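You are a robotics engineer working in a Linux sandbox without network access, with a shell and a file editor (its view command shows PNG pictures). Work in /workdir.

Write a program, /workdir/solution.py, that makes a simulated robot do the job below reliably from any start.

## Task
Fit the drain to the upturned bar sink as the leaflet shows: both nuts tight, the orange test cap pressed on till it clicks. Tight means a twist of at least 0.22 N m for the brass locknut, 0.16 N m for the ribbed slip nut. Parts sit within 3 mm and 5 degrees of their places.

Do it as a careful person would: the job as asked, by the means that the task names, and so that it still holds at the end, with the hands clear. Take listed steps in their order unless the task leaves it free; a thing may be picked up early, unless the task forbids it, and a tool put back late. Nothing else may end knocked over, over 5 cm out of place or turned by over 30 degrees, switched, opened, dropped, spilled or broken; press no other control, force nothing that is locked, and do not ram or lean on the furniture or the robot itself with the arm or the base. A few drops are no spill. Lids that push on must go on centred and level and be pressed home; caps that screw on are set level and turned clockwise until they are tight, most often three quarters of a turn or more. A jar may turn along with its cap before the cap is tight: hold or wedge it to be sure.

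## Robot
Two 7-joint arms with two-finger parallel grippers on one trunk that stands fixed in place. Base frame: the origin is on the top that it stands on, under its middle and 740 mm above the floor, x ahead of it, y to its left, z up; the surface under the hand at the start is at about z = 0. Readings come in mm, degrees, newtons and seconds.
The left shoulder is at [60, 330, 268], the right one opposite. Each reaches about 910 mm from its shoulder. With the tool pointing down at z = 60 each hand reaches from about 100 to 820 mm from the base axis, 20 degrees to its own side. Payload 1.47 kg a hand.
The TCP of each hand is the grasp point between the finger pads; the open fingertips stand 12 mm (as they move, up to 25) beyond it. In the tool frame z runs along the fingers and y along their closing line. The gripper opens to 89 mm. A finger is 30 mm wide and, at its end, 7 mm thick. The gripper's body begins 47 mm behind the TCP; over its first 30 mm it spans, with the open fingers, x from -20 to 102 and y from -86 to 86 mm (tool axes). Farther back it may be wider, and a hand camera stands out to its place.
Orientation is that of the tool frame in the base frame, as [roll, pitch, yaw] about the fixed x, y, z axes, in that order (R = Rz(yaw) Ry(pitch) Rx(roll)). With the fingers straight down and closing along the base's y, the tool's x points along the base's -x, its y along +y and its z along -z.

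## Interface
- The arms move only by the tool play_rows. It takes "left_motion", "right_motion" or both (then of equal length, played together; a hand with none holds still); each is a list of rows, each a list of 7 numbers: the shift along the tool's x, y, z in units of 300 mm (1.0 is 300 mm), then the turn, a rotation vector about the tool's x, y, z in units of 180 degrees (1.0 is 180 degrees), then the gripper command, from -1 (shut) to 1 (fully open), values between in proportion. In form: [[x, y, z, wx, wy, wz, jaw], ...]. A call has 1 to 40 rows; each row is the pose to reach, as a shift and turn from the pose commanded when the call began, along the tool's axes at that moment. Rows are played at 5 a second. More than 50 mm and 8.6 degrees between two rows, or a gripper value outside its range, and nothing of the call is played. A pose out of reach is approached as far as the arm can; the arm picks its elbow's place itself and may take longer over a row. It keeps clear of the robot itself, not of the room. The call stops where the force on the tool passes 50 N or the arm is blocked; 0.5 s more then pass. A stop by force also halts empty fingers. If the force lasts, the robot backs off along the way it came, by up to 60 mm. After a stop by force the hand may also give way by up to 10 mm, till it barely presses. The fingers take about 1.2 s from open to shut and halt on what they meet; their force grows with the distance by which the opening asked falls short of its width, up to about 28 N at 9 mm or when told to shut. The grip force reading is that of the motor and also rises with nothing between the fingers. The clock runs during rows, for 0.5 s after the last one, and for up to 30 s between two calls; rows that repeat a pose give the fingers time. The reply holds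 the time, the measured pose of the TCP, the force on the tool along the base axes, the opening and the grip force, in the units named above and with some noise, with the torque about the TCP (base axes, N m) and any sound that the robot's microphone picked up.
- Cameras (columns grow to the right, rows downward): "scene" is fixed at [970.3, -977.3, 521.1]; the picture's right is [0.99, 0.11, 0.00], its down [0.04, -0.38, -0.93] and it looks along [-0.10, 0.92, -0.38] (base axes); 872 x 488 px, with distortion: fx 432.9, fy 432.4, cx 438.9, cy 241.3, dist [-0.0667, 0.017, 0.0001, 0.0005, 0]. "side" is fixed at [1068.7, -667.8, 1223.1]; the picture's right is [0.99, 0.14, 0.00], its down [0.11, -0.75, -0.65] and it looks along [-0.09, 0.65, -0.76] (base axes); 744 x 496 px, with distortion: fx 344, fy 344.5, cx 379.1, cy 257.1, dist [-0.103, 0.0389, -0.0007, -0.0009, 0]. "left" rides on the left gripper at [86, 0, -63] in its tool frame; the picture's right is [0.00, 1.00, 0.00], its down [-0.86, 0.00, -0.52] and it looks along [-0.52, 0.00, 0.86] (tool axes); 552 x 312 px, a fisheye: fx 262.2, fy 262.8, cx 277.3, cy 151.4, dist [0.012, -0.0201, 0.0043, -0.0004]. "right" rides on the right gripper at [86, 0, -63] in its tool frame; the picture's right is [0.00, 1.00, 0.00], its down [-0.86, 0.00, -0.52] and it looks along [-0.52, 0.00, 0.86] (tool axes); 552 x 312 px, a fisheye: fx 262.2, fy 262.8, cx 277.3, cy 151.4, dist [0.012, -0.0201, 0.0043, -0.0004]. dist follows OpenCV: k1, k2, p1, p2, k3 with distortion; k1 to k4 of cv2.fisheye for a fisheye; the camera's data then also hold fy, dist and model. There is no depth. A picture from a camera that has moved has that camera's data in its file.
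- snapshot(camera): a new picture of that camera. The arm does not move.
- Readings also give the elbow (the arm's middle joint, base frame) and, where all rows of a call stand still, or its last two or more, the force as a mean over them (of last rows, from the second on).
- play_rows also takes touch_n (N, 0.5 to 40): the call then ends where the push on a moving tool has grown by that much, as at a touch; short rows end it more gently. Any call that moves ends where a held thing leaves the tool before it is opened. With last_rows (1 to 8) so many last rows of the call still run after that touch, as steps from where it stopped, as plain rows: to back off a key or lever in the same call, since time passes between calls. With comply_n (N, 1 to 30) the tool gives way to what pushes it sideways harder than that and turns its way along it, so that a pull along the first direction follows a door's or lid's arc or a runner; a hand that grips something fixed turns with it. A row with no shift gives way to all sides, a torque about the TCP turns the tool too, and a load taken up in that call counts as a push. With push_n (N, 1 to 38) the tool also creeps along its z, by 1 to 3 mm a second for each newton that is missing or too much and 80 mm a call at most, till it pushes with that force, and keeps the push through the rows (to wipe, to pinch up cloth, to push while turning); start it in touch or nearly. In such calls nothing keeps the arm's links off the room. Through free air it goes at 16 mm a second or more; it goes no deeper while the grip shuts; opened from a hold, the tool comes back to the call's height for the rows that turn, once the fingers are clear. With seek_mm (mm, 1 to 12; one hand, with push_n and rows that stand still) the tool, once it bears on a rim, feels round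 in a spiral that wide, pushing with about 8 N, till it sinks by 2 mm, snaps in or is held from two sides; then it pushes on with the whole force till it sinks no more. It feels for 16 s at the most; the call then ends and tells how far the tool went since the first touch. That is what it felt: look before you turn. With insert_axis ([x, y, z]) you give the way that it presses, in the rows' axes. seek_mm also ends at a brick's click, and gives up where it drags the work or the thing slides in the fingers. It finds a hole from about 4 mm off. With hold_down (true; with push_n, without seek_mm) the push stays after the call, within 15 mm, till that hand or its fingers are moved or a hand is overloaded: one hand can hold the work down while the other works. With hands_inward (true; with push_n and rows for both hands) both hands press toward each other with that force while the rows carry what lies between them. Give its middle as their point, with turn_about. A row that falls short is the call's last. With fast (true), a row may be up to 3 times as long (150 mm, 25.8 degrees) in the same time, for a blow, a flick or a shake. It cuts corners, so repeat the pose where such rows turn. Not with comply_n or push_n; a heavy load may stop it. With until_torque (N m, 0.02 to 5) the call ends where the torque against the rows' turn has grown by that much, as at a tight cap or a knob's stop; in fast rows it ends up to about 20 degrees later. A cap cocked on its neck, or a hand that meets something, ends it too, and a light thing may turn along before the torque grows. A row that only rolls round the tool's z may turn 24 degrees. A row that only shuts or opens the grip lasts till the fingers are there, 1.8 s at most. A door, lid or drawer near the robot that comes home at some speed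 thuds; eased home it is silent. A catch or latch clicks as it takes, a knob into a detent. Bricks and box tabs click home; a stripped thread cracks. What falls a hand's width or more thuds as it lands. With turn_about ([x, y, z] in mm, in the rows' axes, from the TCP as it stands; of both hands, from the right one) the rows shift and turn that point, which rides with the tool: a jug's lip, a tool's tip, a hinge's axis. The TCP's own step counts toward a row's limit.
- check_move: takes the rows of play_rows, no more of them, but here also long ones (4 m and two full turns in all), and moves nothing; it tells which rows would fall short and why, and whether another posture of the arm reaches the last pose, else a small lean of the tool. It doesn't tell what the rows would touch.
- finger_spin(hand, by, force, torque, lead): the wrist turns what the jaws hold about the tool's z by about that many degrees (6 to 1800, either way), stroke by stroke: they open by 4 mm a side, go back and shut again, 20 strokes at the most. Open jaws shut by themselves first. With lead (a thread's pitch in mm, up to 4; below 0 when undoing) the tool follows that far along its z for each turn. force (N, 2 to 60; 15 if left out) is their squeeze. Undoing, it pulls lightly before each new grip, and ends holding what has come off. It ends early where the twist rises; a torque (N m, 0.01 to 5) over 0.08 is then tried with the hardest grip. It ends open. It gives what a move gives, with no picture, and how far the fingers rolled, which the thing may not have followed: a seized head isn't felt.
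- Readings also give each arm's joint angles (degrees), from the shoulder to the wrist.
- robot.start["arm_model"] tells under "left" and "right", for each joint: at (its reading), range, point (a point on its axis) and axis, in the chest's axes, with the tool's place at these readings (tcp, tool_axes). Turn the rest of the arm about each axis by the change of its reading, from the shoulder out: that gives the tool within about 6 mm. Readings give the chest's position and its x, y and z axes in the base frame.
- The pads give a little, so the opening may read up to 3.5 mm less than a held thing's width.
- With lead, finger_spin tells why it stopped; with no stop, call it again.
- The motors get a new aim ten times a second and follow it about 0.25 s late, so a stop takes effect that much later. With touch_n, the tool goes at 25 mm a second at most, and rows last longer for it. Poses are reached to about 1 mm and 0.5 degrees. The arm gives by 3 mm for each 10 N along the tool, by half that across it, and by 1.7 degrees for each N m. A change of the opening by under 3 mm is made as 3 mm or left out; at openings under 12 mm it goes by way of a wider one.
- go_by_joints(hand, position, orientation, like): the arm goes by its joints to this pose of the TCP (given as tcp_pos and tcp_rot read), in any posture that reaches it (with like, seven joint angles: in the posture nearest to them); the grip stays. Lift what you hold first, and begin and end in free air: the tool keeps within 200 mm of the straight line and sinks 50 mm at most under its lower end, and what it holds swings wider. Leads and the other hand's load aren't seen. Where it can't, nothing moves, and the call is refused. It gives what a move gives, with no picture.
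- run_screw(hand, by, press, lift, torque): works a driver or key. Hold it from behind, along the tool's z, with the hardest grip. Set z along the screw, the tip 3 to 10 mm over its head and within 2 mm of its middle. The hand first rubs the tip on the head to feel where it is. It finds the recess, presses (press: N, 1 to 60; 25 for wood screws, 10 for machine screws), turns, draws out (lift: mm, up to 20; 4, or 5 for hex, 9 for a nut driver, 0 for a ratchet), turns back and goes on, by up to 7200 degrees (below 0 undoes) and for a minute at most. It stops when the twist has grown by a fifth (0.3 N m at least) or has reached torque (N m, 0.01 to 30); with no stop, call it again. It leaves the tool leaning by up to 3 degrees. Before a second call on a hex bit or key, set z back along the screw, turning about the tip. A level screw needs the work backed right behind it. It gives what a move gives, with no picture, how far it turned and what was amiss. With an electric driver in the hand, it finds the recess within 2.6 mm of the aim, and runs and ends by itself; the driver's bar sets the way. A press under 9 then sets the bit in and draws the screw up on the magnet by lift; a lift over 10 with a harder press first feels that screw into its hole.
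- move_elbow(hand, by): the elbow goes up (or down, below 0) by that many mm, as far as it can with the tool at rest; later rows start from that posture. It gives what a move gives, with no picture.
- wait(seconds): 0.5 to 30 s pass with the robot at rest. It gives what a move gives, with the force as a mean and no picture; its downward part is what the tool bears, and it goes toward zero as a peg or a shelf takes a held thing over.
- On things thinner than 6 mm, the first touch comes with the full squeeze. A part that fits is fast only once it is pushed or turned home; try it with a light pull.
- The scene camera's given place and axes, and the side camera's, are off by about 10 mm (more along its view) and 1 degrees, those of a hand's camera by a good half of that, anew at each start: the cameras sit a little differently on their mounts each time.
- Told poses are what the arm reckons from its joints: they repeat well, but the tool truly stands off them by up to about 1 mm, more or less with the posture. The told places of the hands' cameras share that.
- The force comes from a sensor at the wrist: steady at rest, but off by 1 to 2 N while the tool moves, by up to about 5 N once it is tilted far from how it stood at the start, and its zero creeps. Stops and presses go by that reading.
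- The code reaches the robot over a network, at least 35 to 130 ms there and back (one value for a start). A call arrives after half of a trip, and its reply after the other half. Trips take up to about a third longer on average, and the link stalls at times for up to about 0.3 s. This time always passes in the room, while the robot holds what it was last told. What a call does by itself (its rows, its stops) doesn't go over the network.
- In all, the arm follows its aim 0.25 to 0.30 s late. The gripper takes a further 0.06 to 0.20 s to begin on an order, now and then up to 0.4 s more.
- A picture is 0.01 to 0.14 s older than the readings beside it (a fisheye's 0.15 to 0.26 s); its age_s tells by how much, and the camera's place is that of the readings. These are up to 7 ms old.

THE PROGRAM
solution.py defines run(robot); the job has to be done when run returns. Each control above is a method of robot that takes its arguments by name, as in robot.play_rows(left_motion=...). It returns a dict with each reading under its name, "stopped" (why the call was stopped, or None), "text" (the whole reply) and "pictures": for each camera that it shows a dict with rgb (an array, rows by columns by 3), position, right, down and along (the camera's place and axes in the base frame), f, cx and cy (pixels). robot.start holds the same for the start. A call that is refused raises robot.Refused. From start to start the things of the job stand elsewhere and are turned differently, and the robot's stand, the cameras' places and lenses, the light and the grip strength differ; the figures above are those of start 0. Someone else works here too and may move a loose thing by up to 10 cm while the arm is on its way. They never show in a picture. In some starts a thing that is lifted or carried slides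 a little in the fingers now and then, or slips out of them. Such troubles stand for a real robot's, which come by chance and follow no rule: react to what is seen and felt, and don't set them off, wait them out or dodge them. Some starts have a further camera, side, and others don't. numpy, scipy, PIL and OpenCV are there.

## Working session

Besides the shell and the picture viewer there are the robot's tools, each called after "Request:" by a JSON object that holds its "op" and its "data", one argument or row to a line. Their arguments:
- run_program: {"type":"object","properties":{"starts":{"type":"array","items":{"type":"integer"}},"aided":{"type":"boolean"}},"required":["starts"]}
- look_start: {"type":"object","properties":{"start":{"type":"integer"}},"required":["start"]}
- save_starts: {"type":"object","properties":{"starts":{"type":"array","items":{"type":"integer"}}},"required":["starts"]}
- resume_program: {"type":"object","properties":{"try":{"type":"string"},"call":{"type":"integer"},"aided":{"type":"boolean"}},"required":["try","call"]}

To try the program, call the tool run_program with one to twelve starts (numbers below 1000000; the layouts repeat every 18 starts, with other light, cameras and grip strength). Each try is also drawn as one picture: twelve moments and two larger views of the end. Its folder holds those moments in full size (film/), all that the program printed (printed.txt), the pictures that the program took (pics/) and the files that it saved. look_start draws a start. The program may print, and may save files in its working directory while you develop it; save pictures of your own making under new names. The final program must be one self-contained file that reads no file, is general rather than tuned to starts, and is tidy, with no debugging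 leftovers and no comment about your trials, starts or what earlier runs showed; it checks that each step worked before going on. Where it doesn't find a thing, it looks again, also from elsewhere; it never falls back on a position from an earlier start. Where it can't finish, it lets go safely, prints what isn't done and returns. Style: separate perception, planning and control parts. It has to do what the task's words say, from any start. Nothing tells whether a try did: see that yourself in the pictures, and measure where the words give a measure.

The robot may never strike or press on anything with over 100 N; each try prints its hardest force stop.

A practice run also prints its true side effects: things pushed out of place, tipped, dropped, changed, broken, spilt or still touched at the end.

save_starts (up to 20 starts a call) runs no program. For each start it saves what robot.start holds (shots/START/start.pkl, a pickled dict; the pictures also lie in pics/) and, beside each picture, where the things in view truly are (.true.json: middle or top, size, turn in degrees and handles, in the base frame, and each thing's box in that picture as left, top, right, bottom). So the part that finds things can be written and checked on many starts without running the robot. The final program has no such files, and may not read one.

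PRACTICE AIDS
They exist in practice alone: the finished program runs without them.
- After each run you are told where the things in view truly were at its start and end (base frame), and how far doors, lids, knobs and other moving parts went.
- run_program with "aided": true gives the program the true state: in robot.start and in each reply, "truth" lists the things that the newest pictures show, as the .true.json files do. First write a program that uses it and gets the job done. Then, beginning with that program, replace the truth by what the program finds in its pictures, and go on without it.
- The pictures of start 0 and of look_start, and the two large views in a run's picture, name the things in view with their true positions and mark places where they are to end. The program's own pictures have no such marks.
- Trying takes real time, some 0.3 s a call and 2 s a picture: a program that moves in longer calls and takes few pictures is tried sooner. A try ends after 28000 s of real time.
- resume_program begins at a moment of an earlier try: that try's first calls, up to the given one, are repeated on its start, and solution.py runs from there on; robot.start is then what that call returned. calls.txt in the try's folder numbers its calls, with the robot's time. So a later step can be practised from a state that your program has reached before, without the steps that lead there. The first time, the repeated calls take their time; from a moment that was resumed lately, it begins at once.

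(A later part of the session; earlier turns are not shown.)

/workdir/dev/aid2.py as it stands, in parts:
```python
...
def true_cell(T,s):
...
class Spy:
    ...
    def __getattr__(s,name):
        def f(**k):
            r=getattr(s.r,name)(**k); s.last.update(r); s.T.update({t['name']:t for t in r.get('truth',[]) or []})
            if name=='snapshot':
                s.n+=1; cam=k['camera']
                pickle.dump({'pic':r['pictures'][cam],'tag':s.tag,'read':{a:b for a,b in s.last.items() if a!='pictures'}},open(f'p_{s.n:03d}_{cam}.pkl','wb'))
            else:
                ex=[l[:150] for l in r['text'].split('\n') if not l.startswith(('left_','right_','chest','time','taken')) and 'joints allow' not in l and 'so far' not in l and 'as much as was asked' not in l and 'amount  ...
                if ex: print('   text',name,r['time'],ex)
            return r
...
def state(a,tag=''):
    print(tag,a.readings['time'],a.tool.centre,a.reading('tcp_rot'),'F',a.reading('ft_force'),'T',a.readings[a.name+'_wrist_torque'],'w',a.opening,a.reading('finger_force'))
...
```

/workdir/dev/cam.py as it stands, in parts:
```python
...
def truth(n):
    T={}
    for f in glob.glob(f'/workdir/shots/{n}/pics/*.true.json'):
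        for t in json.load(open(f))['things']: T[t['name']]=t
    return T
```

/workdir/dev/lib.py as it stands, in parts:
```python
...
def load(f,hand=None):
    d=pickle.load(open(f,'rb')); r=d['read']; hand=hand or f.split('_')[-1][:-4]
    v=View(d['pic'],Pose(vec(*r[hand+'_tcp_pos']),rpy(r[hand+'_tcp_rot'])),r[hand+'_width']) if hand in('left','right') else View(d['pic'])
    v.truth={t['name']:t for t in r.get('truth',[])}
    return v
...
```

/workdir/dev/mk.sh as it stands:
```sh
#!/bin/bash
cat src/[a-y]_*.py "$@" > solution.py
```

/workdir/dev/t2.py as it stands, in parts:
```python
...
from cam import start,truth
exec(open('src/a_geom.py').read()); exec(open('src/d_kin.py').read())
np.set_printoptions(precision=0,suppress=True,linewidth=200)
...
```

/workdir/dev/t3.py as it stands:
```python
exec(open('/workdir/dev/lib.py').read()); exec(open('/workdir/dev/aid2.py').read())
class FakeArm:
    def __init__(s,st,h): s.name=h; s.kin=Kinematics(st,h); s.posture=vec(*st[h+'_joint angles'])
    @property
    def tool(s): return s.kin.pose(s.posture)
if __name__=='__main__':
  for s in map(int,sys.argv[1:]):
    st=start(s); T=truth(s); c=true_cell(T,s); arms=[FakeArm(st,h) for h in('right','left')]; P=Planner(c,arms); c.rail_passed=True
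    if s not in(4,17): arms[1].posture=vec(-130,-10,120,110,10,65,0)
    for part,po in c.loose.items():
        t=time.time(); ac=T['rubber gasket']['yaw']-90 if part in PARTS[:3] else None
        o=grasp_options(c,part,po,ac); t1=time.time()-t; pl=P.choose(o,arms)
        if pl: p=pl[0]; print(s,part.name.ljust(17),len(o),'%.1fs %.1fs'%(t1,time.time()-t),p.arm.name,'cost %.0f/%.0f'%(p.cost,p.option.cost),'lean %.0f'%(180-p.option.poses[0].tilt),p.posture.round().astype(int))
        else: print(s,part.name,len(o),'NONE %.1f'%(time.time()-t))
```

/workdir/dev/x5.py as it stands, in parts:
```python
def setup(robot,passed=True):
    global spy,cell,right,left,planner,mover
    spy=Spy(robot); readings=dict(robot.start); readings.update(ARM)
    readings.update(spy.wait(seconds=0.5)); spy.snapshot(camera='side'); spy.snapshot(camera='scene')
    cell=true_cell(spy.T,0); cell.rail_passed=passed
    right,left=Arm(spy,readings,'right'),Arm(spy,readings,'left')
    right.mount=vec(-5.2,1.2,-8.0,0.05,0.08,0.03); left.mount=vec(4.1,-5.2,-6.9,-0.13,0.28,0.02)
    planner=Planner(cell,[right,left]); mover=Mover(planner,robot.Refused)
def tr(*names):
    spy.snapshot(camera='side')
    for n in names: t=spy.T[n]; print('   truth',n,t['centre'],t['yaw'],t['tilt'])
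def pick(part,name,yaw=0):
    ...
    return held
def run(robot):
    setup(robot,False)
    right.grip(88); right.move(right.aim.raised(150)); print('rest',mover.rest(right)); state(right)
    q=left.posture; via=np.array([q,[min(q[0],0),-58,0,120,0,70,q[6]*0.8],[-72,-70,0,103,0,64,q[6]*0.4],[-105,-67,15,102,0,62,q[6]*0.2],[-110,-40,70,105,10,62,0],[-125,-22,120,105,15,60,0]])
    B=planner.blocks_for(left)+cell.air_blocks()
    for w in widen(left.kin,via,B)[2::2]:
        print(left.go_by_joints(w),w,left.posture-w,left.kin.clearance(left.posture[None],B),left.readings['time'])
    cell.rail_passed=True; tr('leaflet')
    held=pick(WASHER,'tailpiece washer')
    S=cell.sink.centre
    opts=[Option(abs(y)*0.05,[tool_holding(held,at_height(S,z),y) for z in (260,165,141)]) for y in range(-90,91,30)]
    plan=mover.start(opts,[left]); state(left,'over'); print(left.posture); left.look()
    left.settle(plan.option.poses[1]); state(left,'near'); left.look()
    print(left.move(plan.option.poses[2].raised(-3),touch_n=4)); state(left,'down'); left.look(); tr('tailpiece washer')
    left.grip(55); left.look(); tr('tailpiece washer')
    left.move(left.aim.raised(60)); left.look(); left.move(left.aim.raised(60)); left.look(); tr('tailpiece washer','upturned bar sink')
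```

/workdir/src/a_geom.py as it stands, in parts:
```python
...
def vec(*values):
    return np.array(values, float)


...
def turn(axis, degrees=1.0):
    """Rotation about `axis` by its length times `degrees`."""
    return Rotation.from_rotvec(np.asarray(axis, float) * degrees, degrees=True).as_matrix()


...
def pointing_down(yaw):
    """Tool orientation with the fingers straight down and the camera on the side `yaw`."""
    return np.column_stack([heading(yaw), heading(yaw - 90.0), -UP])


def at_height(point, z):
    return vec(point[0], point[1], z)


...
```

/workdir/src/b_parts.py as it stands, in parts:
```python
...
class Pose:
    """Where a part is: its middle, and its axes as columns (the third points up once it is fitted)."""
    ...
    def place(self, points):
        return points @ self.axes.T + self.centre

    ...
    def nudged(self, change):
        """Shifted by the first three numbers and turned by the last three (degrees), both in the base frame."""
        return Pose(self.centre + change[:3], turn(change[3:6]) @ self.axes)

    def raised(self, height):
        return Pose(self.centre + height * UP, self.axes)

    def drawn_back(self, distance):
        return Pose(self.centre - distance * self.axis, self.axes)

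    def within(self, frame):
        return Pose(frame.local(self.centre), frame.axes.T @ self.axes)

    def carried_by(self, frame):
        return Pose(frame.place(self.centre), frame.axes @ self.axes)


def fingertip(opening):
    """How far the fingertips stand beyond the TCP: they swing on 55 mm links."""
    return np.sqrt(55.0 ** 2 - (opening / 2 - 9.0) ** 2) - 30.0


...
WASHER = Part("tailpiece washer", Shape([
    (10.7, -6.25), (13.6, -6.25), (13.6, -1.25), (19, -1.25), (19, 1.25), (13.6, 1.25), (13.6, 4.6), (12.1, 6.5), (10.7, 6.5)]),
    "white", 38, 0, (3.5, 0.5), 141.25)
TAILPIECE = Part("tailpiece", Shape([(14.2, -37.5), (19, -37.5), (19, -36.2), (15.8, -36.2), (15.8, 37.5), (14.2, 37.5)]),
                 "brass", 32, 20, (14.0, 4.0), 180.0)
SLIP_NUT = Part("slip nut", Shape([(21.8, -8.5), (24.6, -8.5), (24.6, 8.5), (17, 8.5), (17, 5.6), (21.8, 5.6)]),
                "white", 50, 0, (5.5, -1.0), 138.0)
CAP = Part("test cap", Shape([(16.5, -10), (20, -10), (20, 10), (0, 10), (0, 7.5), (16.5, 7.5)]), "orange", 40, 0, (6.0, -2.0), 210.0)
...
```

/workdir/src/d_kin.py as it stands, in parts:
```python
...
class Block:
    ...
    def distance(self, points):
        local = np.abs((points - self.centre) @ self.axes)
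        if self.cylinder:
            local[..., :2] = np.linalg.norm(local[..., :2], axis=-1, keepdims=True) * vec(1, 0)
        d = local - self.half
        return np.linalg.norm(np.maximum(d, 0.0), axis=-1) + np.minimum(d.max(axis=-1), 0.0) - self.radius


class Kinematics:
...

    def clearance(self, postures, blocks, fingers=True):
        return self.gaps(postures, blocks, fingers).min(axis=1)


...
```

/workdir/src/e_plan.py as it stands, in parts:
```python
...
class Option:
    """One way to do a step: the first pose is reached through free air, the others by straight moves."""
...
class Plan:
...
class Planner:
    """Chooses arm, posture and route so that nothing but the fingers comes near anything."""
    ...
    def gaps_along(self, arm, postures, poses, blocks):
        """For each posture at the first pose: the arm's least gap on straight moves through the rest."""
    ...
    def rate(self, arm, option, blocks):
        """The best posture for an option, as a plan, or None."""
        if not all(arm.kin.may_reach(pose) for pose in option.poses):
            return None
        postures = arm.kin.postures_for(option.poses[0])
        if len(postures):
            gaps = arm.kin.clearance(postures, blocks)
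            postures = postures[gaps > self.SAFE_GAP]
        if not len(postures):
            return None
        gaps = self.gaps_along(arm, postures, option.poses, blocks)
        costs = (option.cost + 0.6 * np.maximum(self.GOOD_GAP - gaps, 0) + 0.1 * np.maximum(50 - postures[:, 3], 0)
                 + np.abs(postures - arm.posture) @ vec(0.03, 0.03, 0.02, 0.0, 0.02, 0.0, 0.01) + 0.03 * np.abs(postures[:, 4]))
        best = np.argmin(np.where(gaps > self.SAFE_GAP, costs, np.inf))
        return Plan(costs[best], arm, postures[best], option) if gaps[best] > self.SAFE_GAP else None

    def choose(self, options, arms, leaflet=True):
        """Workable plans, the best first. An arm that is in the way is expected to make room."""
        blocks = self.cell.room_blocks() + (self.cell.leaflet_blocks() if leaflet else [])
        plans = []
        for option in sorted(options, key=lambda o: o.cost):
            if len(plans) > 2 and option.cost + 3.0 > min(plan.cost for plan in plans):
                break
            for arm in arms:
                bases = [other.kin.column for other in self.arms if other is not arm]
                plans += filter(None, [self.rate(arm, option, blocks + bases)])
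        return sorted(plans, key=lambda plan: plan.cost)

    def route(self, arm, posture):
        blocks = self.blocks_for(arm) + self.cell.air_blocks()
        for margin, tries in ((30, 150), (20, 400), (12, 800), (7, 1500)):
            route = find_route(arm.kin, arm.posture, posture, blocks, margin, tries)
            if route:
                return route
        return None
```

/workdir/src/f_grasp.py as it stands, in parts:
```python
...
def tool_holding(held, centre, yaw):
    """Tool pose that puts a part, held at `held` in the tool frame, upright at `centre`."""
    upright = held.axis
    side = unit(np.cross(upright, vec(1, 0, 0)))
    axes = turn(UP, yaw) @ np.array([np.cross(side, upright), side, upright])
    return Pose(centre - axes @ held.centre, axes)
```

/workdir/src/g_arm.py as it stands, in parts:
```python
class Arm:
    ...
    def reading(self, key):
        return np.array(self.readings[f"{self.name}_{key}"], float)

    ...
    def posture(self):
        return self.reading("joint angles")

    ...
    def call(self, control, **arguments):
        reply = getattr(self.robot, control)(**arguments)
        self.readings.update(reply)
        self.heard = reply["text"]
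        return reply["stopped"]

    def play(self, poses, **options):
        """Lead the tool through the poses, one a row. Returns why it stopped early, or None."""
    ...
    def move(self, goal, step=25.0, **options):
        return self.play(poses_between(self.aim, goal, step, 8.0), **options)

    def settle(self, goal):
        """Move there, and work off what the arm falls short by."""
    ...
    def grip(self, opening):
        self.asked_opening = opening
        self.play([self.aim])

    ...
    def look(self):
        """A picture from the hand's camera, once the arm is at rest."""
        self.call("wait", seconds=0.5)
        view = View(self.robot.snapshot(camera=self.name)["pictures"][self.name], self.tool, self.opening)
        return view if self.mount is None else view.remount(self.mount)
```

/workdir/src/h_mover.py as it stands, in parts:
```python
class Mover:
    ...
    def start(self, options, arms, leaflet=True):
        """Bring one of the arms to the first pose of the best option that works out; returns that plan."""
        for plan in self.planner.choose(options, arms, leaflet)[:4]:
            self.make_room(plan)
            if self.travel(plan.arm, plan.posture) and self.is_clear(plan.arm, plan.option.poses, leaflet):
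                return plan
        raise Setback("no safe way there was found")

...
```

```bash
cd /workdir && tail -4 runs/017_start0/calls.txt && python - <<'E'
s=open('dev/aid2.py').read()
s=s.replace("            r=getattr(s.r,name)(**k); s.last","""            try: r=getattr(s.r,name)(**k)
            except s.Refused as e: print('   REFUSED',name,str(e)[:300]); raise
            s.last""")
open('dev/aid2.py','w').write(s)
E
cat > /tmp/t.py <<'E'
exec(open('/workdir/dev/t3.py').read().split("if __name__")[0])
s=0
st=start(s); T=truth(s); c=true_cell(T,s); c.rail_passed=True; L=FakeArm(st,'left'); R=FakeArm(st,'right'); k=L.kin
L.posture=vec(-117.2,-15.4,94.2,125,20.3,55.7,-5.9); R.posture=vec(-30,0,0,110,0,70,0); P=Planner(c,[R,L]); del c.loose[WASHER]
held=Pose(L.tool.place(vec(0,0,20))).within(L.tool); S=c.sink.centre
opts=[Option(abs(y)*0.05,[tool_holding(held,at_height(S,z),y) for z in (260,165,141)]) for y in range(-90,91,30)]
print(opts[3].poses[0])
for p in P.choose(opts,[L]): print(p.cost,p.posture,P.route(L,p.posture))
E
python /tmp/t.py
```

```text
103 229.9 s wait
104 230.0 s snapshot
105 230.2 s snapshot
106 231.9 s play_rows
Pose(centre=array([492.1,  37.4, 280. ]), axes=array([[ 1.,  0., -0.],
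       [ 0., -1., -0.],
       [-0.,  0., -1.]]))
8.458457447982873 [-1.  10.8 38.  97.7 -5.5 73.9  8.1] None
8.55078250224928 [-1.  10.  37.8 98.6 -5.2 72.9 37.8] None
9.333780420114406 [ -1.   11.5  38.4  96.8  -6.3  74.9 -21.4] None
10.651018320774593 [-6.7 10.3 44.2 99.3 -6.8 72.3 69. ] None
11.221433012343729 [ -1.1  12.1  39.   96.2  -7.2  75.6 -50.7] None
12.579830244690651 [-7.  10.1 44.8 99.6 -7.4 72.  99.4] None
13.95721335511982 [ -5.7  10.   43.6  99.5  -7.9  72.2 129.8] None
```

```bash
cd /workdir && python - <<'E'
s=open('src/e_plan.py').read()
old=s[s.index("        gaps = self.gaps_along(arm, postures, option.poses, blocks)\n        costs"):s.index("    def choose(")]
new='''        gaps = self.gaps_along(arm, postures, option.poses, blocks)
        postures, gaps = postures[gaps > self.SAFE_GAP], gaps[gaps > self.SAFE_GAP]
        if not len(postures):
            return None
        ways = np.linspace(arm.posture, postures, 10)[1:-1]
        way_gaps = arm.kin.clearance(ways.reshape(-1, 7), blocks).reshape(len(ways), -1).min(axis=0)
        costs = (option.cost + 0.6 * np.maximum(self.GOOD_GAP - gaps, 0) + np.clip(15 - way_gaps, 0, 30)
                 + 0.1 * np.maximum(50 - postures[:, 3], 0) + 0.03 * np.abs(postures[:, 4])
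                 + np.abs(postures - arm.posture) @ vec(0.03, 0.03, 0.02, 0.0, 0.02, 0.0, 0.01))
        return Plan(costs.min(), arm, postures[np.argmin(costs)], option)

'''
s=s.replace(old,new)
s=s.replace("""            gaps = arm.kin.clearance(postures, blocks)
            postures = postures[gaps > self.SAFE_GAP]
""","""            postures = postures[(arm.kin.clearance(postures, blocks) > self.SAFE_GAP) & arm.kin.can_swing(arm.posture, postures, blocks)]
""")
open('src/e_plan.py','w').write(s)
s=open('src/d_kin.py').read()
s=s.replace('''    def clearance(self, postures''','''    def can_swing(self, start, postures, blocks):
        """Whether the motor that stands out from the shoulder gets from the start to each posture."""
        swings = np.zeros((71, 7))
        swings[:, 0] = np.arange(-175, 176, 5)
        balls, radii = self.balls(swings)[:, self.ball_link == 0], self.ball_radius[self.ball_link == 0]
        gaps = np.min([(block.distance(balls) - radii).min(axis=1) for block in blocks], axis=0)
        shut = swings[(gaps < 4) & (np.abs(swings[:, 0] - start[0]) > 8), 0]
        return np.all((shut - start[0]) * (shut - postures[:, :1]) > 0, axis=1)

    def clearance(self, postures''')
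open('src/d_kin.py','w').write(s)
s=open('dev/x5.py').read()
a=s.index("def run(robot):")
s=s[:a]+'''def run(robot):
    setup(robot); left.asked_opening=0; cell.loose.pop(WASHER,None); held=Pose(left.tool.place(vec(0,0,20.4))).within(left.tool)
'''+s[s.index("    S=cell.sink.centre"):]
s=s.replace("cell=true_cell(spy.T,0)","spy.T.setdefault('leaflet',{'centre':[199,-36,133],'yaw':90}); cell=true_cell(spy.T,0)")
s+='''
    held=pick(TAILPIECE,'flanged tailpiece'); cell.fitted[WASHER]=Pose(at_height(S,141))
    opts=[Option(abs(y)*0.05,[tool_holding(held,at_height(S,z),y) for z in (280,200,180)]) for y in range(-90,91,30)]
    plan=mover.start(opts,[left]); state(left,'over'); print(left.posture); left.look()
    left.settle(plan.option.poses[1]); state(left,'near'); left.look()
    print(left.move(plan.option.poses[2].raised(-3),touch_n=4)); state(left,'down'); left.look(); tr('flanged tailpiece')
    left.grip(55); left.look(); tr('flanged tailpiece')
    left.move(left.aim.raised(60)); left.look(); left.move(left.aim.raised(30)); left.look(); tr('flanged tailpiece','tailpiece washer')
    cell.fitted[TAILPIECE]=Pose(at_height(S,180))
    held=pick(SLIP_NUT,'ribbed slip nut')
    opts=[Option(abs(y)*0.05,[tool_holding(held,at_height(S,z),y) for z in (280,236,138)]) for y in range(-90,91,30)]
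    plan=mover.start(opts,[left]); state(left,'over'); print(left.posture); left.look()
    left.settle(plan.option.poses[1]); state(left,'near'); left.look()
    print(left.move(plan.option.poses[2].raised(-3),touch_n=4)); state(left,'down'); left.look(); tr('ribbed slip nut','flanged tailpiece')
'''
open('dev/x5.py','w').write(s)
E
dev/mk.sh dev/aid2.py dev/x5.py
```

```text
(no output)
```

Request:
{"op": "resume_program", "data": {
  "try": "017_start0",
  "call": 106,
  "aided": true
}}

```text
start 0: the program ran to its end; ended at 339 s after 111 calls; force stops 0; side effects: drain tailpiece is still touched; drain slip nut is still touched; picture: runs/018_start0/film.png
truly, at the start (base frame, mm): upturned bar sink middle [492.0, 37.0, 70.0], turned -74.0 degrees; rubber gasket middle [609.0, -223.0, 23.0], turned 101.0 degrees; friction ring middle [544.0, -308.0, 22.0], turned 101.0 degrees; tailpiece washer middle [474.0, 485.0, 6.0], turned 35.0 degrees; flanged tailpiece middle [472.0, 310.0, 47.0], turned 163.0 degrees; brass locknut middle [452.0, -255.0, 27.0], turned 101.0 degrees; ribbed slip nut middle [633.0, 443.0, 9.0], turned -54.0 degrees; test cap middle [346.0, 393.0, 10.0], turned -162.0 degrees; leaflet middle [199.0, -36.0, 133.0], turned 90.0 degrees; pipe board middle [490.0, 360.0, 15.0], turned 90.0 degrees; ring board middle [537.0, -273.0, 11.0], turned 101.0 degrees
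truly, at the end (base frame, mm): upturned bar sink middle [491.0, 35.0, 70.0], turned -74.0 degrees; rubber gasket middle [492.0, 35.0, 102.0], turned 61.0 degrees; friction ring middle [491.0, 36.0, 105.0], turned 60.0 degrees; tailpiece washer middle [491.0, 34.0, 141.0], turned 5.0 degrees; flanged tailpiece middle [491.0, 34.0, 180.0], turned 148.0 degrees; brass locknut middle [491.0, 35.0, 111.0], turned 76.0 degrees; ribbed slip nut middle [491.0, 35.0, 153.0], turned -84.0 degrees; test cap middle [346.0, 393.0, 10.0], turned -162.0 degrees; leaflet middle [199.0, -36.0, 133.0], turned 90.0 degrees; ring board middle [537.0, -273.0, 11.0], turned 101.0 degrees; pipe board middle [490.0, 360.0, 15.0], turned 90.0 degrees
] F [ 0.  -0.2 -0.1] T [0.03, 0.0, -0.01] w 46.5 0.0
shut 276.6 [473.5 310.8  76.8] [-180.    12.    14.9] F [-0.1 -0.1 -0.1] T [0.02, -0.02, 0.0] w 31.6 28.1
   truth flanged tailpiece [472.0, 310.0, 47.0] 163.0 0
held [ 4.6  0.4 29.5]
lift 279.3 [473.9 310.6 136.9] [-180.    12.1   14.9] F [-0.2  0.  -1.1] T [0.0, -0.03, 0.0] w 31.6 28.1
   truth flanged tailpiece [472.0, 310.0, 107.0] 163.0 0
over 286.8 [493.2  35.  309.9] [-179.8   12.     0.3] F [-0.1  0.  -1. ] T [-0.01, 0.0, 0.0] w 31.6 28.0
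[-129.9  -20.   155.8   77.9   13.3   94.6   26.5]
near 290.4 [492.4  35.4 230. ] [179.7  12.   -0.3] F [-0.3  0.  -0.8] T [0.0, -0.06, 0.0] w 31.6 28.7
stopped in row 1 (left hand): the force on the tool changed by as much as was asked; the commanded pose now lies on the row's line, as far along as the tool got
down 293.5 [492.5  35.  210.2] [179.8  11.9  -0.3] F [-0.2 -0.2  0.3] T [0.05, -0.06, -0.01] w 31.6 27.7
   truth flanged tailpiece [491.0, 34.0, 180.0] 148.0 0
   truth flanged tailpiece [491.0, 34.0, 180.0] 148.0 0
   truth flanged tailpiece [491.0, 34.0, 180.0] 148.0 0
   truth tailpiece washer [491.0, 34.0, 141.0] 5.0 0
above 308.5 [632.7 442.7 141. ] [-180.     0.3   30.2] F [-0.3  0.3  0.1] T [-0.01, -0.06, 0.01] w 54.9 0.0
[-156.1  -34.2  136.2   94.7   26.2   62.1    2.7]
near 313.1 [632.9 443.2  76.1] [-180.     0.2   30.2] F [-0.4  0.1  0.1] T [-0.01, -0.06, 0.0] w 64.7 0.1
None
down 317.1 [633.1 443.6  26.2] [-180.     0.2   30.2] F [-0.2 -0.5  0.3] T [0.09, -0.04, 0.0] w 64.7 0.0
shut 320.4 [633.2 443.6  26.4] [-180.     0.2   30.2] F [-0.3 -0.1  0.2] T [0.01, -0.06, 0.0] w 50.7 26.8
   truth ribbed slip nut [633.0, 443.0, 9.0] -54.0 0
held [-0.5  0.5 17.4]
lift 323.1 [632.2 443.3  86.9] [-180.     0.2   30.2] F [-0.2  0.  -0.1] T [0.02, -0.04, -0.01] w 50.4 27.4
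   truth ribbed slip nut [632.0, 442.0, 69.0] -54.0 0
over 329.1 [491.6  36.  297.8] [180.    0.4  -0.2] F [-0.4  0.1 -0.1] T [-0.01, -0.06, 0.0] w 50.4 27.5
[-123.5   -9.6  155.4   94.6    4.3   77.    31. ]
near 332.3 [491.5  35.7 253.2] [-179.9   -0.1   -0.2] F [-0.5 -0.1 -0.2] T [0.01, -0.08, 0.0] w 50.4 27.3
stopped in row 5 (left hand): the force on the tool changed by as much as was asked; the commanded pose now lies on the row's line, as far along as the tool got
down 338.0 [491.5  35.5 170.5] [-179.9   -0.1   -0.2] F [-0.1 -0.4  0.6] T [0.04, -0.05, 0.0] w 50.4 27.7
   truth ribbed slip nut [491.0, 35.0, 153.0] -84.0 0
   truth flanged tailpiece [491.0, 34.0, 180.0] 148.0 0
```

```bash
cd /workdir && tail -3 runs/018_start0/calls.txt; head -22 runs/018_start0/printed.txt | cut -c1-160; ls runs/018_start0/*.pkl | grep left | tr '\n' ' '; python - <<'E'
import glob,pickle,cv2,numpy as np
fs=sorted(glob.glob('/workdir/runs/018_start0/p_*_left.pkl'))
ims=[pickle.load(open(f,'rb'))['pic']['rgb'] for f in fs]
sel=[0,1,2,4,8,11,12,13,15,20,23,24]
sel=[i for i in sel if i<len(ims)]
ims=[cv2.putText(ims[i][:,80:472].copy(),fs[i][-12:-9],(5,20),0,0.6,(255,255,0),2) for i in sel]
while len(ims)%4: ims.append(ims[0]*0)
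cv2.imwrite('/workdir/pics/m.png',np.vstack([np.hstack(ims[i:i+4]) for i in range(0,len(ims),4)])[...,::-1])
E
```

```text
215 339.1 s wait
216 339.2 s snapshot
217 339.3 s snapshot
over 240.6 [491.6  35.2 280.6] [179.7   0.    0.2] F [-0.3  0.2  0. ] T [-0.03, -0.05, 0.0] w 37.5 27.9
[-124.    -9.3  156.2   97.9    4.2   73.5   31.5]
near 245.0 [490.9  34.8 185.5] [179.7   0.    0.1] F [-0.4  0.2 -0.1] T [-0.04, -0.07, 0.0] w 37.5 26.6
stopped in row 2 (left hand): the force on the tool changed by as much as was asked; the commanded pose now lies on the row's line, as far along as the tool got
down 248.2 [492.   34.6 164.1] [179.7   0.    0.1] F [-0.5  0.2  0.6] T [-0.01, -0.05, 0.0] w 37.5 27.2
   truth tailpiece washer [491.0, 34.0, 144.0] 5.0 1
   truth tailpiece washer [491.0, 34.0, 141.0] 5.0 0
   truth tailpiece washer [491.0, 34.0, 141.0] 5.0 0
   truth upturned bar sink [491.0, 35.0, 70.0] -74.0 0
above 262.7 [496.9 316.5 189.7] [180.   12.   14.8] F [-0.4  0.1 -0.3] T [0.0, -0.05, 0.0] w 54.3 0.0
[-106.8  -23.3   98.9  114.5   24.9   76.1   -4. ]
near 269.9 [484.9 312.5 125.9] [-180.    12.1   14.9] F [-0.1  0.1  0. ] T [-0.01, -0.01, 0.0] w 46.5 0.1
None
down 273.9 [473.4 311.   76.6] [-180.    12.1   14.9] F [ 0.  -0.2 -0.1] T [0.03, 0.0, -0.01] w 46.5 0.0
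shut 276.6 [473.5 310.8  76.8] [-180.    12.    14.9] F [-0.1 -0.1 -0.1] T [0.02, -0.02, 0.0] w 31.6 28.1
   truth flanged tailpiece [472.0, 310.0, 47.0] 163.0 0
held [ 4.6  0.4 29.5]
lift 279.3 [473.9 310.6 136.9] [-180.    12.1   14.9] F [-0.2  0.  -1.1] T [0.0, -0.03, 0.0] w 31.6 28.1
   truth flanged tailpiece [472.0, 310.0, 107.0] 163.0 0
over 286.8 [493.2  35.  309.9] [-179.8   12.     0.3] F [-0.1  0.  -1. ] T [-0.01, 0.0, 0.0] w 31.6 28.0
[-129.9  -20.   155.8   77.9   13.3   94.6   26.5]
near 290.4 [492.4  35.4 230. ] [179.7  12.   -0.3] F [-0.3  0.  -0.8] T [0.0, -0.06, 0.0] w 31.6 28.7
runs/018_start0/p_003_left.pkl runs/018_start0/p_004_left.pkl runs/018_start0/p_005_left.pkl runs/018_start0/p_007_left.pkl runs/018_start0/p_009_left.pkl runs/018_start0/p_010_left.pkl runs/018_start0/p_012_left.pkl runs/018_start0/p_013_left.pkl runs/018_start0/p_014_left.pkl runs/018_start0/p_015_left.pkl runs/018_start0/p_017_left.pkl runs/018_start0/p_019_left.pkl runs/018_start0/p_020_left.pkl runs/018_start0/p_021_left.pkl runs/018_start0/p_023_left.pkl runs/018_start0/p_025_left.pkl runs/018_start0/p_026_left.pkl runs/018_start0/p_028_left.pkl runs/018_start0/p_029_left.pkl runs/018_start0/p_030_left.pkl runs/018_start0/p_031_left.pkl runs/018_start0/p_033_left.pkl runs/018_start0/p_035_left.pkl runs/018_start0/p_036_left.pkl runs/018_start0/p_037_left.pkl 
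```

View /workdir/pics/m.png

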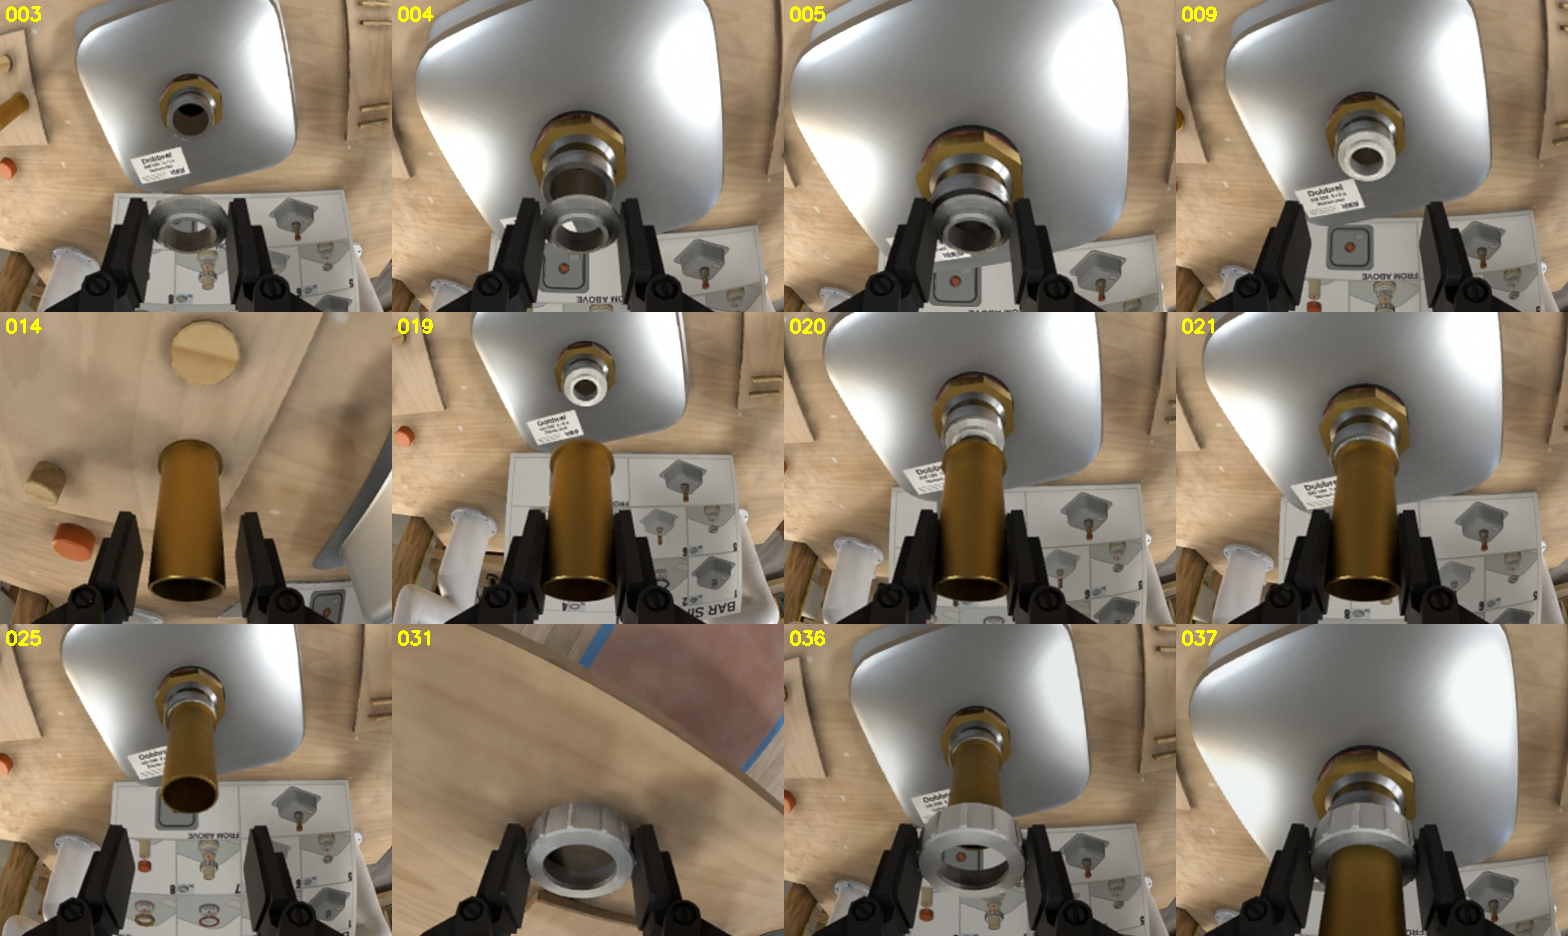

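```bash
cd /workdir && python - <<'E'
s=open('dev/x5.py').read()
s=s[:s.index("def run(robot):")]
open('dev/x5lib.py','w').write(s)
open('dev/x6.py','w').write('''
def wrench(S,z,yaw,lean=-38,overlap=8):
    axes=pointing_down(yaw)@turn((0,lean,0))
    return Pose(at_height(S,z)-axes[:,2]*(fingertip(50)-overlap),axes)
def run(robot):
    setup(robot); S=vec(491.3,35,0); cell.loose.pop(SLIP_NUT,None); cell.fitted[TAILPIECE]=Pose(at_height(S,180))
    left.grip(64); tr('ribbed slip nut'); left.look(); left.move(left.aim.raised(150)); left.look()
    z=spy.T['ribbed slip nut']['centre'][2]
    opts=[]
    for y0 in range(-180,180,20):
        for span in (60,90,120):
            ps=[wrench(S,z,y0).drawn_back(110).raised(60),wrench(S,z,y0).drawn_back(60)]+[wrench(S,z,y0-a) for a in range(0,span+1,15)]
            o=Option(-span*0.2,ps); o.y0,o.span=y0,span; opts.append(o)
    for a in (left,right):
        for p in planner.choose(opts,[a])[:3]: print(a.name,p.cost,p.option.y0,p.option.span,p.posture)
    plan=mover.start(opts,[left]); o=plan.option; y0=o.y0
    left.move(o.poses[1]); left.look(); print(left.move(o.poses[2],touch_n=6)); state(left,'in'); left.look()
    for k in range(14):
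        left.grip(0); state(left,'shut')
        n=o.span//6
        r=left.play([wrench(S,z-2.1*a/360,y0-a) for a in np.linspace(0,o.span,n+1)[1:]],until_torque=0.15); state(left,'turned'); print(r,left.posture)
        left.look(); tr('ribbed slip nut','flanged tailpiece','upturned bar sink')
        if r: break
        left.grip(60); z-=2.1*o.span/360
        left.play([wrench(S,z,y0-a) for a in np.linspace(o.span,0,o.span//8+2)[1:]])
''')
E
dev/mk.sh dev/aid2.py dev/x5lib.py dev/x6.py
```

```text
(no output)
```

Request:
{"op": "resume_program", "data": {
  "try": "018_start0",
  "call": 217,
  "aided": true
}}

```text
start 0: the program ran to its end; ended at 515 s after 102 calls; force stops 0; side effects: drain slip nut is still touched; picture: runs/019_start0/film.png
truly, at the start (base frame, mm): upturned bar sink middle [492.0, 37.0, 70.0], turned -74.0 degrees; rubber gasket middle [609.0, -223.0, 23.0], turned 101.0 degrees; friction ring middle [544.0, -308.0, 22.0], turned 101.0 degrees; tailpiece washer middle [474.0, 485.0, 6.0], turned 35.0 degrees; flanged tailpiece middle [472.0, 310.0, 47.0], turned 163.0 degrees; brass locknut middle [452.0, -255.0, 27.0], turned 101.0 degrees; ribbed slip nut middle [633.0, 443.0, 9.0], turned -54.0 degrees; test cap middle [346.0, 393.0, 10.0], turned -162.0 degrees; leaflet middle [199.0, -36.0, 133.0], turned 90.0 degrees; pipe board middle [490.0, 360.0, 15.0], turned 90.0 degrees; ring board middle [537.0, -273.0, 11.0], turned 101.0 degrees
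truly, at the end (base frame, mm): upturned bar sink middle [492.0, 33.0, 70.0], turned -75.0 degrees; rubber gasket middle [492.0, 33.0, 102.0], turned 61.0 degrees; friction ring middle [491.0, 34.0, 105.0], turned 60.0 degrees; flanged tailpiece middle [491.0, 33.0, 180.0], turned 147.0 degrees; brass locknut middle [492.0, 33.0, 111.0], turned 76.0 degrees; ribbed slip nut middle [492.0, 33.0, 140.0], turned -83.0 degrees; test cap middle [346.0, 393.0, 10.0], turned -162.0 degrees; leaflet middle [199.0, -36.0, 133.0], turned 90.0 degrees; ring board middle [537.0, -273.0, 11.0], turned 101.0 degrees; pipe board middle [490.0, 360.0, 15.0], turned 90.0 degrees
1  -55.1  145.2   55.1    9.1  110.   -32.1]
   truth ribbed slip nut [492.0, 34.0, 144.0] 148.0 0
   truth flanged tailpiece [491.0, 34.0, 180.0] 147.0 0
   truth upturned bar sink [492.0, 34.0, 70.0] -75.0 0
shut 456.3 [495.9  42.5 154.7] [-179.7   38.1   60.3] F [-0.4  0.6  0. ] T [-0.06, -0.05, 0.06] w 50.7 27.0
turned 461.0 [496.   26.7 154.2] [-180.    38.3  -59.8] F [-2.3  3.4 -0.3] T [0.01, -0.06, 0.03] w 50.7 27.0
None [-122.5  -55.1  146.1   55.     8.5  110.   -31.5]
   truth ribbed slip nut [492.0, 34.0, 143.0] 28.0 0
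   truth flanged tailpiece [491.0, 34.0, 180.0] 147.0 0
   truth upturned bar sink [492.0, 34.0, 70.0] -75.0 0
shut 469.4 [495.9  42.3 154.7] [-179.8   38.    60.2] F [-0.2  0.4  0.2] T [-0.01, -0.03, 0.04] w 50.7 27.1
turned 474.1 [495.9  26.6 154.1] [-180.    38.4  -60. ] F [-1.5  2.9 -0.5] T [0.05, -0.03, 0.03] w 50.7 27.3
None [-121.8  -55.6  144.5   54.9    9.6  110.1  -32.2]
   truth ribbed slip nut [492.0, 34.0, 142.0] -92.0 0
   truth flanged tailpiece [491.0, 33.0, 180.0] 147.0 0
   truth upturned bar sink [492.0, 34.0, 70.0] -75.0 0
shut 482.7 [495.7  42.1 153.9] [-179.9   37.8   60.2] F [-0.1  0.3  0. ] T [-0.03, -0.02, 0.04] w 50.7 27.3
turned 487.3 [496.   26.6 153.5] [179.9  38.4 -59.9] F [-2.2  2.8 -0.1] T [0.02, -0.03, 0.02] w 50.7 27.1
None [-122.5  -55.3  146.    54.9    8.7  110.   -31.6]
   truth ribbed slip nut [492.0, 34.0, 141.0] 148.0 0
   truth flanged tailpiece [491.0, 33.0, 180.0] 147.0 0
   truth upturned bar sink [492.0, 34.0, 70.0] -75.0 0
shut 495.9 [495.5  42.1 152.7] [-179.7   38.    60.3] F [-0.7  0.4  0.1] T [0.0, -0.05, 0.06] w 50.7 27.3
turned 500.6 [495.9  26.9 152.3] [-179.8   38.3  -60. ] F [-2.3  3.1  0. ] T [0.02, -0.03, 0.02] w 50.7 27.6
None [-122.4  -54.9  146.4   55.6    8.2  109.3  -31.5]
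   truth ribbed slip nut [492.0, 34.0, 141.0] 27.0 0
   truth flanged tailpiece [491.0, 33.0, 180.0] 147.0 0
   truth upturned bar sink [492.0, 34.0, 70.0] -75.0 0
shut 509.2 [495.7  42.2 152.1] [-179.6   38.1   60.3] F [-0.2  0.4  0.2] T [-0.02, -0.05, 0.04] w 50.7 26.8
turned 513.8 [496.9  26.6 151.7] [-179.8   38.2  -50.2] F [-0.9 -0.1 -0.3] T [0.03, -0.01, -0.26] w 50.7 26.6
stopped in row 20 (left hand): the torque grew by the amount asked; the commanded pose is now the measured one [-125.9  -58.5  144.6   49.    14.8  114.7  -24.5]
   truth ribbed slip nut [492.0, 33.0, 140.0] -83.0 0
   truth flanged tailpiece [491.0, 33.0, 180.0] 147.0 0
   truth upturned bar sink [492.0, 33.0, 70.0] -75.0 0
```

```bash
cd /workdir && head -22 runs/019_start0/printed.txt | cut -c1-160; grep "slip nut \[" runs/019_start0/printed.txt | cut -c25- | tr '\n' ' '; tail -3 runs/019_start0/calls.txt; cat > dev/mp.py <<'E'
import glob,pickle,cv2,numpy as np,sys
run,hand=sys.argv[1:3]; sel=list(map(int,sys.argv[3:]))
fs=sorted(glob.glob(f'/workdir/runs/{run}*/p_*_{hand}.pkl'))
ims=[cv2.putText(pickle.load(open(fs[i],'rb'))['pic']['rgb'][:,80:472].copy(),fs[i].split('p_')[-1][:3],(5,20),0,0.6,(255,255,0),2) for i in sel]
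while len(ims)%4: ims.append(ims[0]*0)
cv2.imwrite('/workdir/pics/m.png',np.vstack([np.hstack(ims[i:i+4]) for i in range(0,len(ims),4)])[...,::-1])
E
python dev/mp.py 019 left 0 1 2 3 4 7 10 -1
```

```text
   truth ribbed slip nut [491.0, 35.0, 149.0] -92.0 0
left -20.487415600796098 60 120 [-137.8  -19.6  140.2   88.2   45.6   96.3   59.1]
left -19.621180199931175 40 120 [-146.6  -38.1  142.8   60.1   49.   115.6   47.6]
left 2.684161485575695 -120 120 [ 16.6  37.2  64.3  75.7 -60.1 114.2 -47.5]
right -13.406590940510934 -40 120 [ 34.1  43.  -32.3  51.2  52.2 114.1  56.4]
right -13.375179295698603 -60 90 [ 40.9  21.5 -30.2  84.5  46.3  91.6  66.3]
right -12.732249702622072 -160 90 [  47.3  -18.3    0.1  136.   -32.5   31.8 -129.3]
None
in 359.6 [495.5  42.7 161.2] [179.9  37.9  59.8] F [-0.2  0.3  0.2] T [0.0, -0.03, 0.04] w 63.6 0.1
shut 362.8 [495.   43.  160.9] [-179.9   37.9   59.8] F [-3.3  1.2  1.3] T [-0.01, -0.08, 0.04] w 50.7 27.4
turned 367.5 [495.7  28.6 160.2] [179.8  38.4 -60.3] F [-2.6  2.4  0.2] T [-0.01, -0.01, 0.02] w 50.7 27.7
None [-122.9  -54.2  147.1   55.1    7.4  110.3  -31.6]
   truth ribbed slip nut [492.0, 35.0, 148.0] 148.0 0
   truth flanged tailpiece [491.0, 34.0, 180.0] 147.0 0
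   truth upturned bar sink [492.0, 35.0, 70.0] -74.0 0
shut 376.9 [495.7  42.9 159.4] [-179.5   37.9   60.4] F [-1.6  2.9  0.8] T [-0.01, -0.04, 0.0] w 50.7 27.6
turned 381.5 [496.4  27.6 159.3] [-179.7   38.1  -59.8] F [ 0.9  2.7 -0.2] T [0.01, 0.01, -0.02] w 50.7 27.6
None [-121.9  -54.7  145.1   55.3    8.8  110.   -32. ]
   truth ribbed slip nut [492.0, 34.0, 147.0] 28.0 0
   truth flanged tailpiece [492.0, 34.0, 180.0] 147.0 0
   truth upturned bar sink [492.0, 34.0, 70.0] -74.0 0
shut 390.1 [496.1  42.6 159.1] [180.   37.9  60.2] F [-0.1  0.4  0.4] T [-0.03, -0.04, 0.05] w 50.7 26.8
 [491.0, 35.0, 149.0] -92.0 0  [492.0, 35.0, 148.0] 148.0 0  [492.0, 34.0, 147.0] 28.0 0  [492.0, 34.0, 146.0] -92.0 0  [492.0, 34.0, 146.0] 148.0 0  [492.0, 34.0, 145.0] 28.0 0  [492.0, 34.0, 144.0] -92.0 0  [492.0, 34.0, 144.0] 148.0 0  [492.0, 34.0, 143.0] 28.0 0  [492.0, 34.0, 142.0] -92.0 0  [492.0, 34.0, 141.0] 148.0 0  [492.0, 34.0, 141.0] 27.0 0  [492.0, 33.0, 140.0] -83.0 0 317 514.9 s wait
318 515.0 s snapshot
319 515.1 s snapshot
```

View /workdir/pics/m.png

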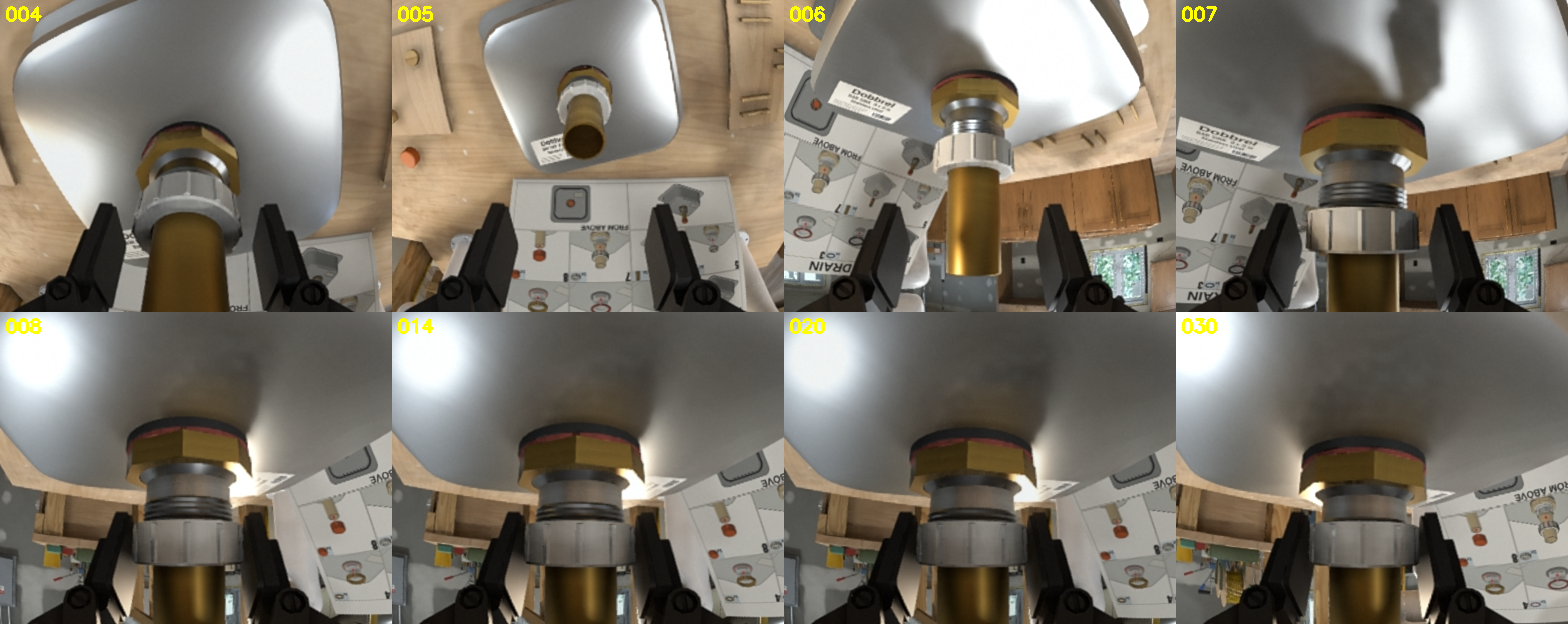

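```bash
cd /workdir && python - <<'E'
s=open('dev/x6.py').read()
s=s[:s.index("def run(robot):")]
open('dev/x5lib.py','a').write(s)
open('dev/x7.py','w').write('''
def run(robot):
    setup(robot); S=vec(491.7,33.3,0); cell.loose.pop(SLIP_NUT,None); cell.fitted[TAILPIECE]=Pose(at_height(S,180)); left.asked_opening=0
    t0=left.tool; piv=Pose(at_height(S,140))
    def at(a,dz): return t0.within(piv).carried_by(piv.nudged(vec(0,0,dz,0,0,-a)))
    left.move(at(0,-2)); state(left,'press')
    for a in range(4,33,4):
        left.play([at(a-2,-2),at(a,-2)]); state(left,'turn %d'%a); left.call('wait',seconds=0.5); print('     rest',left.reading('wrist_torque')*10)
        if a%8==0: tr('ribbed slip nut','upturned bar sink')
    left.move(at(22,0)); left.grip(64); tr('ribbed slip nut','upturned bar sink')
    left.move(left.aim.drawn_back(70)); left.move(left.aim.drawn_back(40).raised(90))
    held=pick(CAP,'test cap'); S=vec(*spy.T['flanged tailpiece']['centre'])
    opts=[Option(abs(y)*0.05,[tool_holding(held,at_height(S,z),y) for z in (280,240,210)]) for y in range(-90,91,30)]
    plan=mover.start(opts,[left]); state(left,'over'); print(left.posture); left.look()
    left.settle(plan.option.poses[1]); state(left,'near'); left.look()
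    print(left.move(plan.option.poses[2].raised(-3),touch_n=4)); state(left,'down'); left.look(); tr('test cap')
    for i in range(16):
        r=left.move(left.aim.raised(-1.5)); state(left,'push'); tr('test cap')
        if r or left.reading('ft_force')[2]>42: break
    left.look()
''')
E
dev/mk.sh dev/aid2.py dev/x5lib.py dev/x7.py
```

```text
(no output)
```

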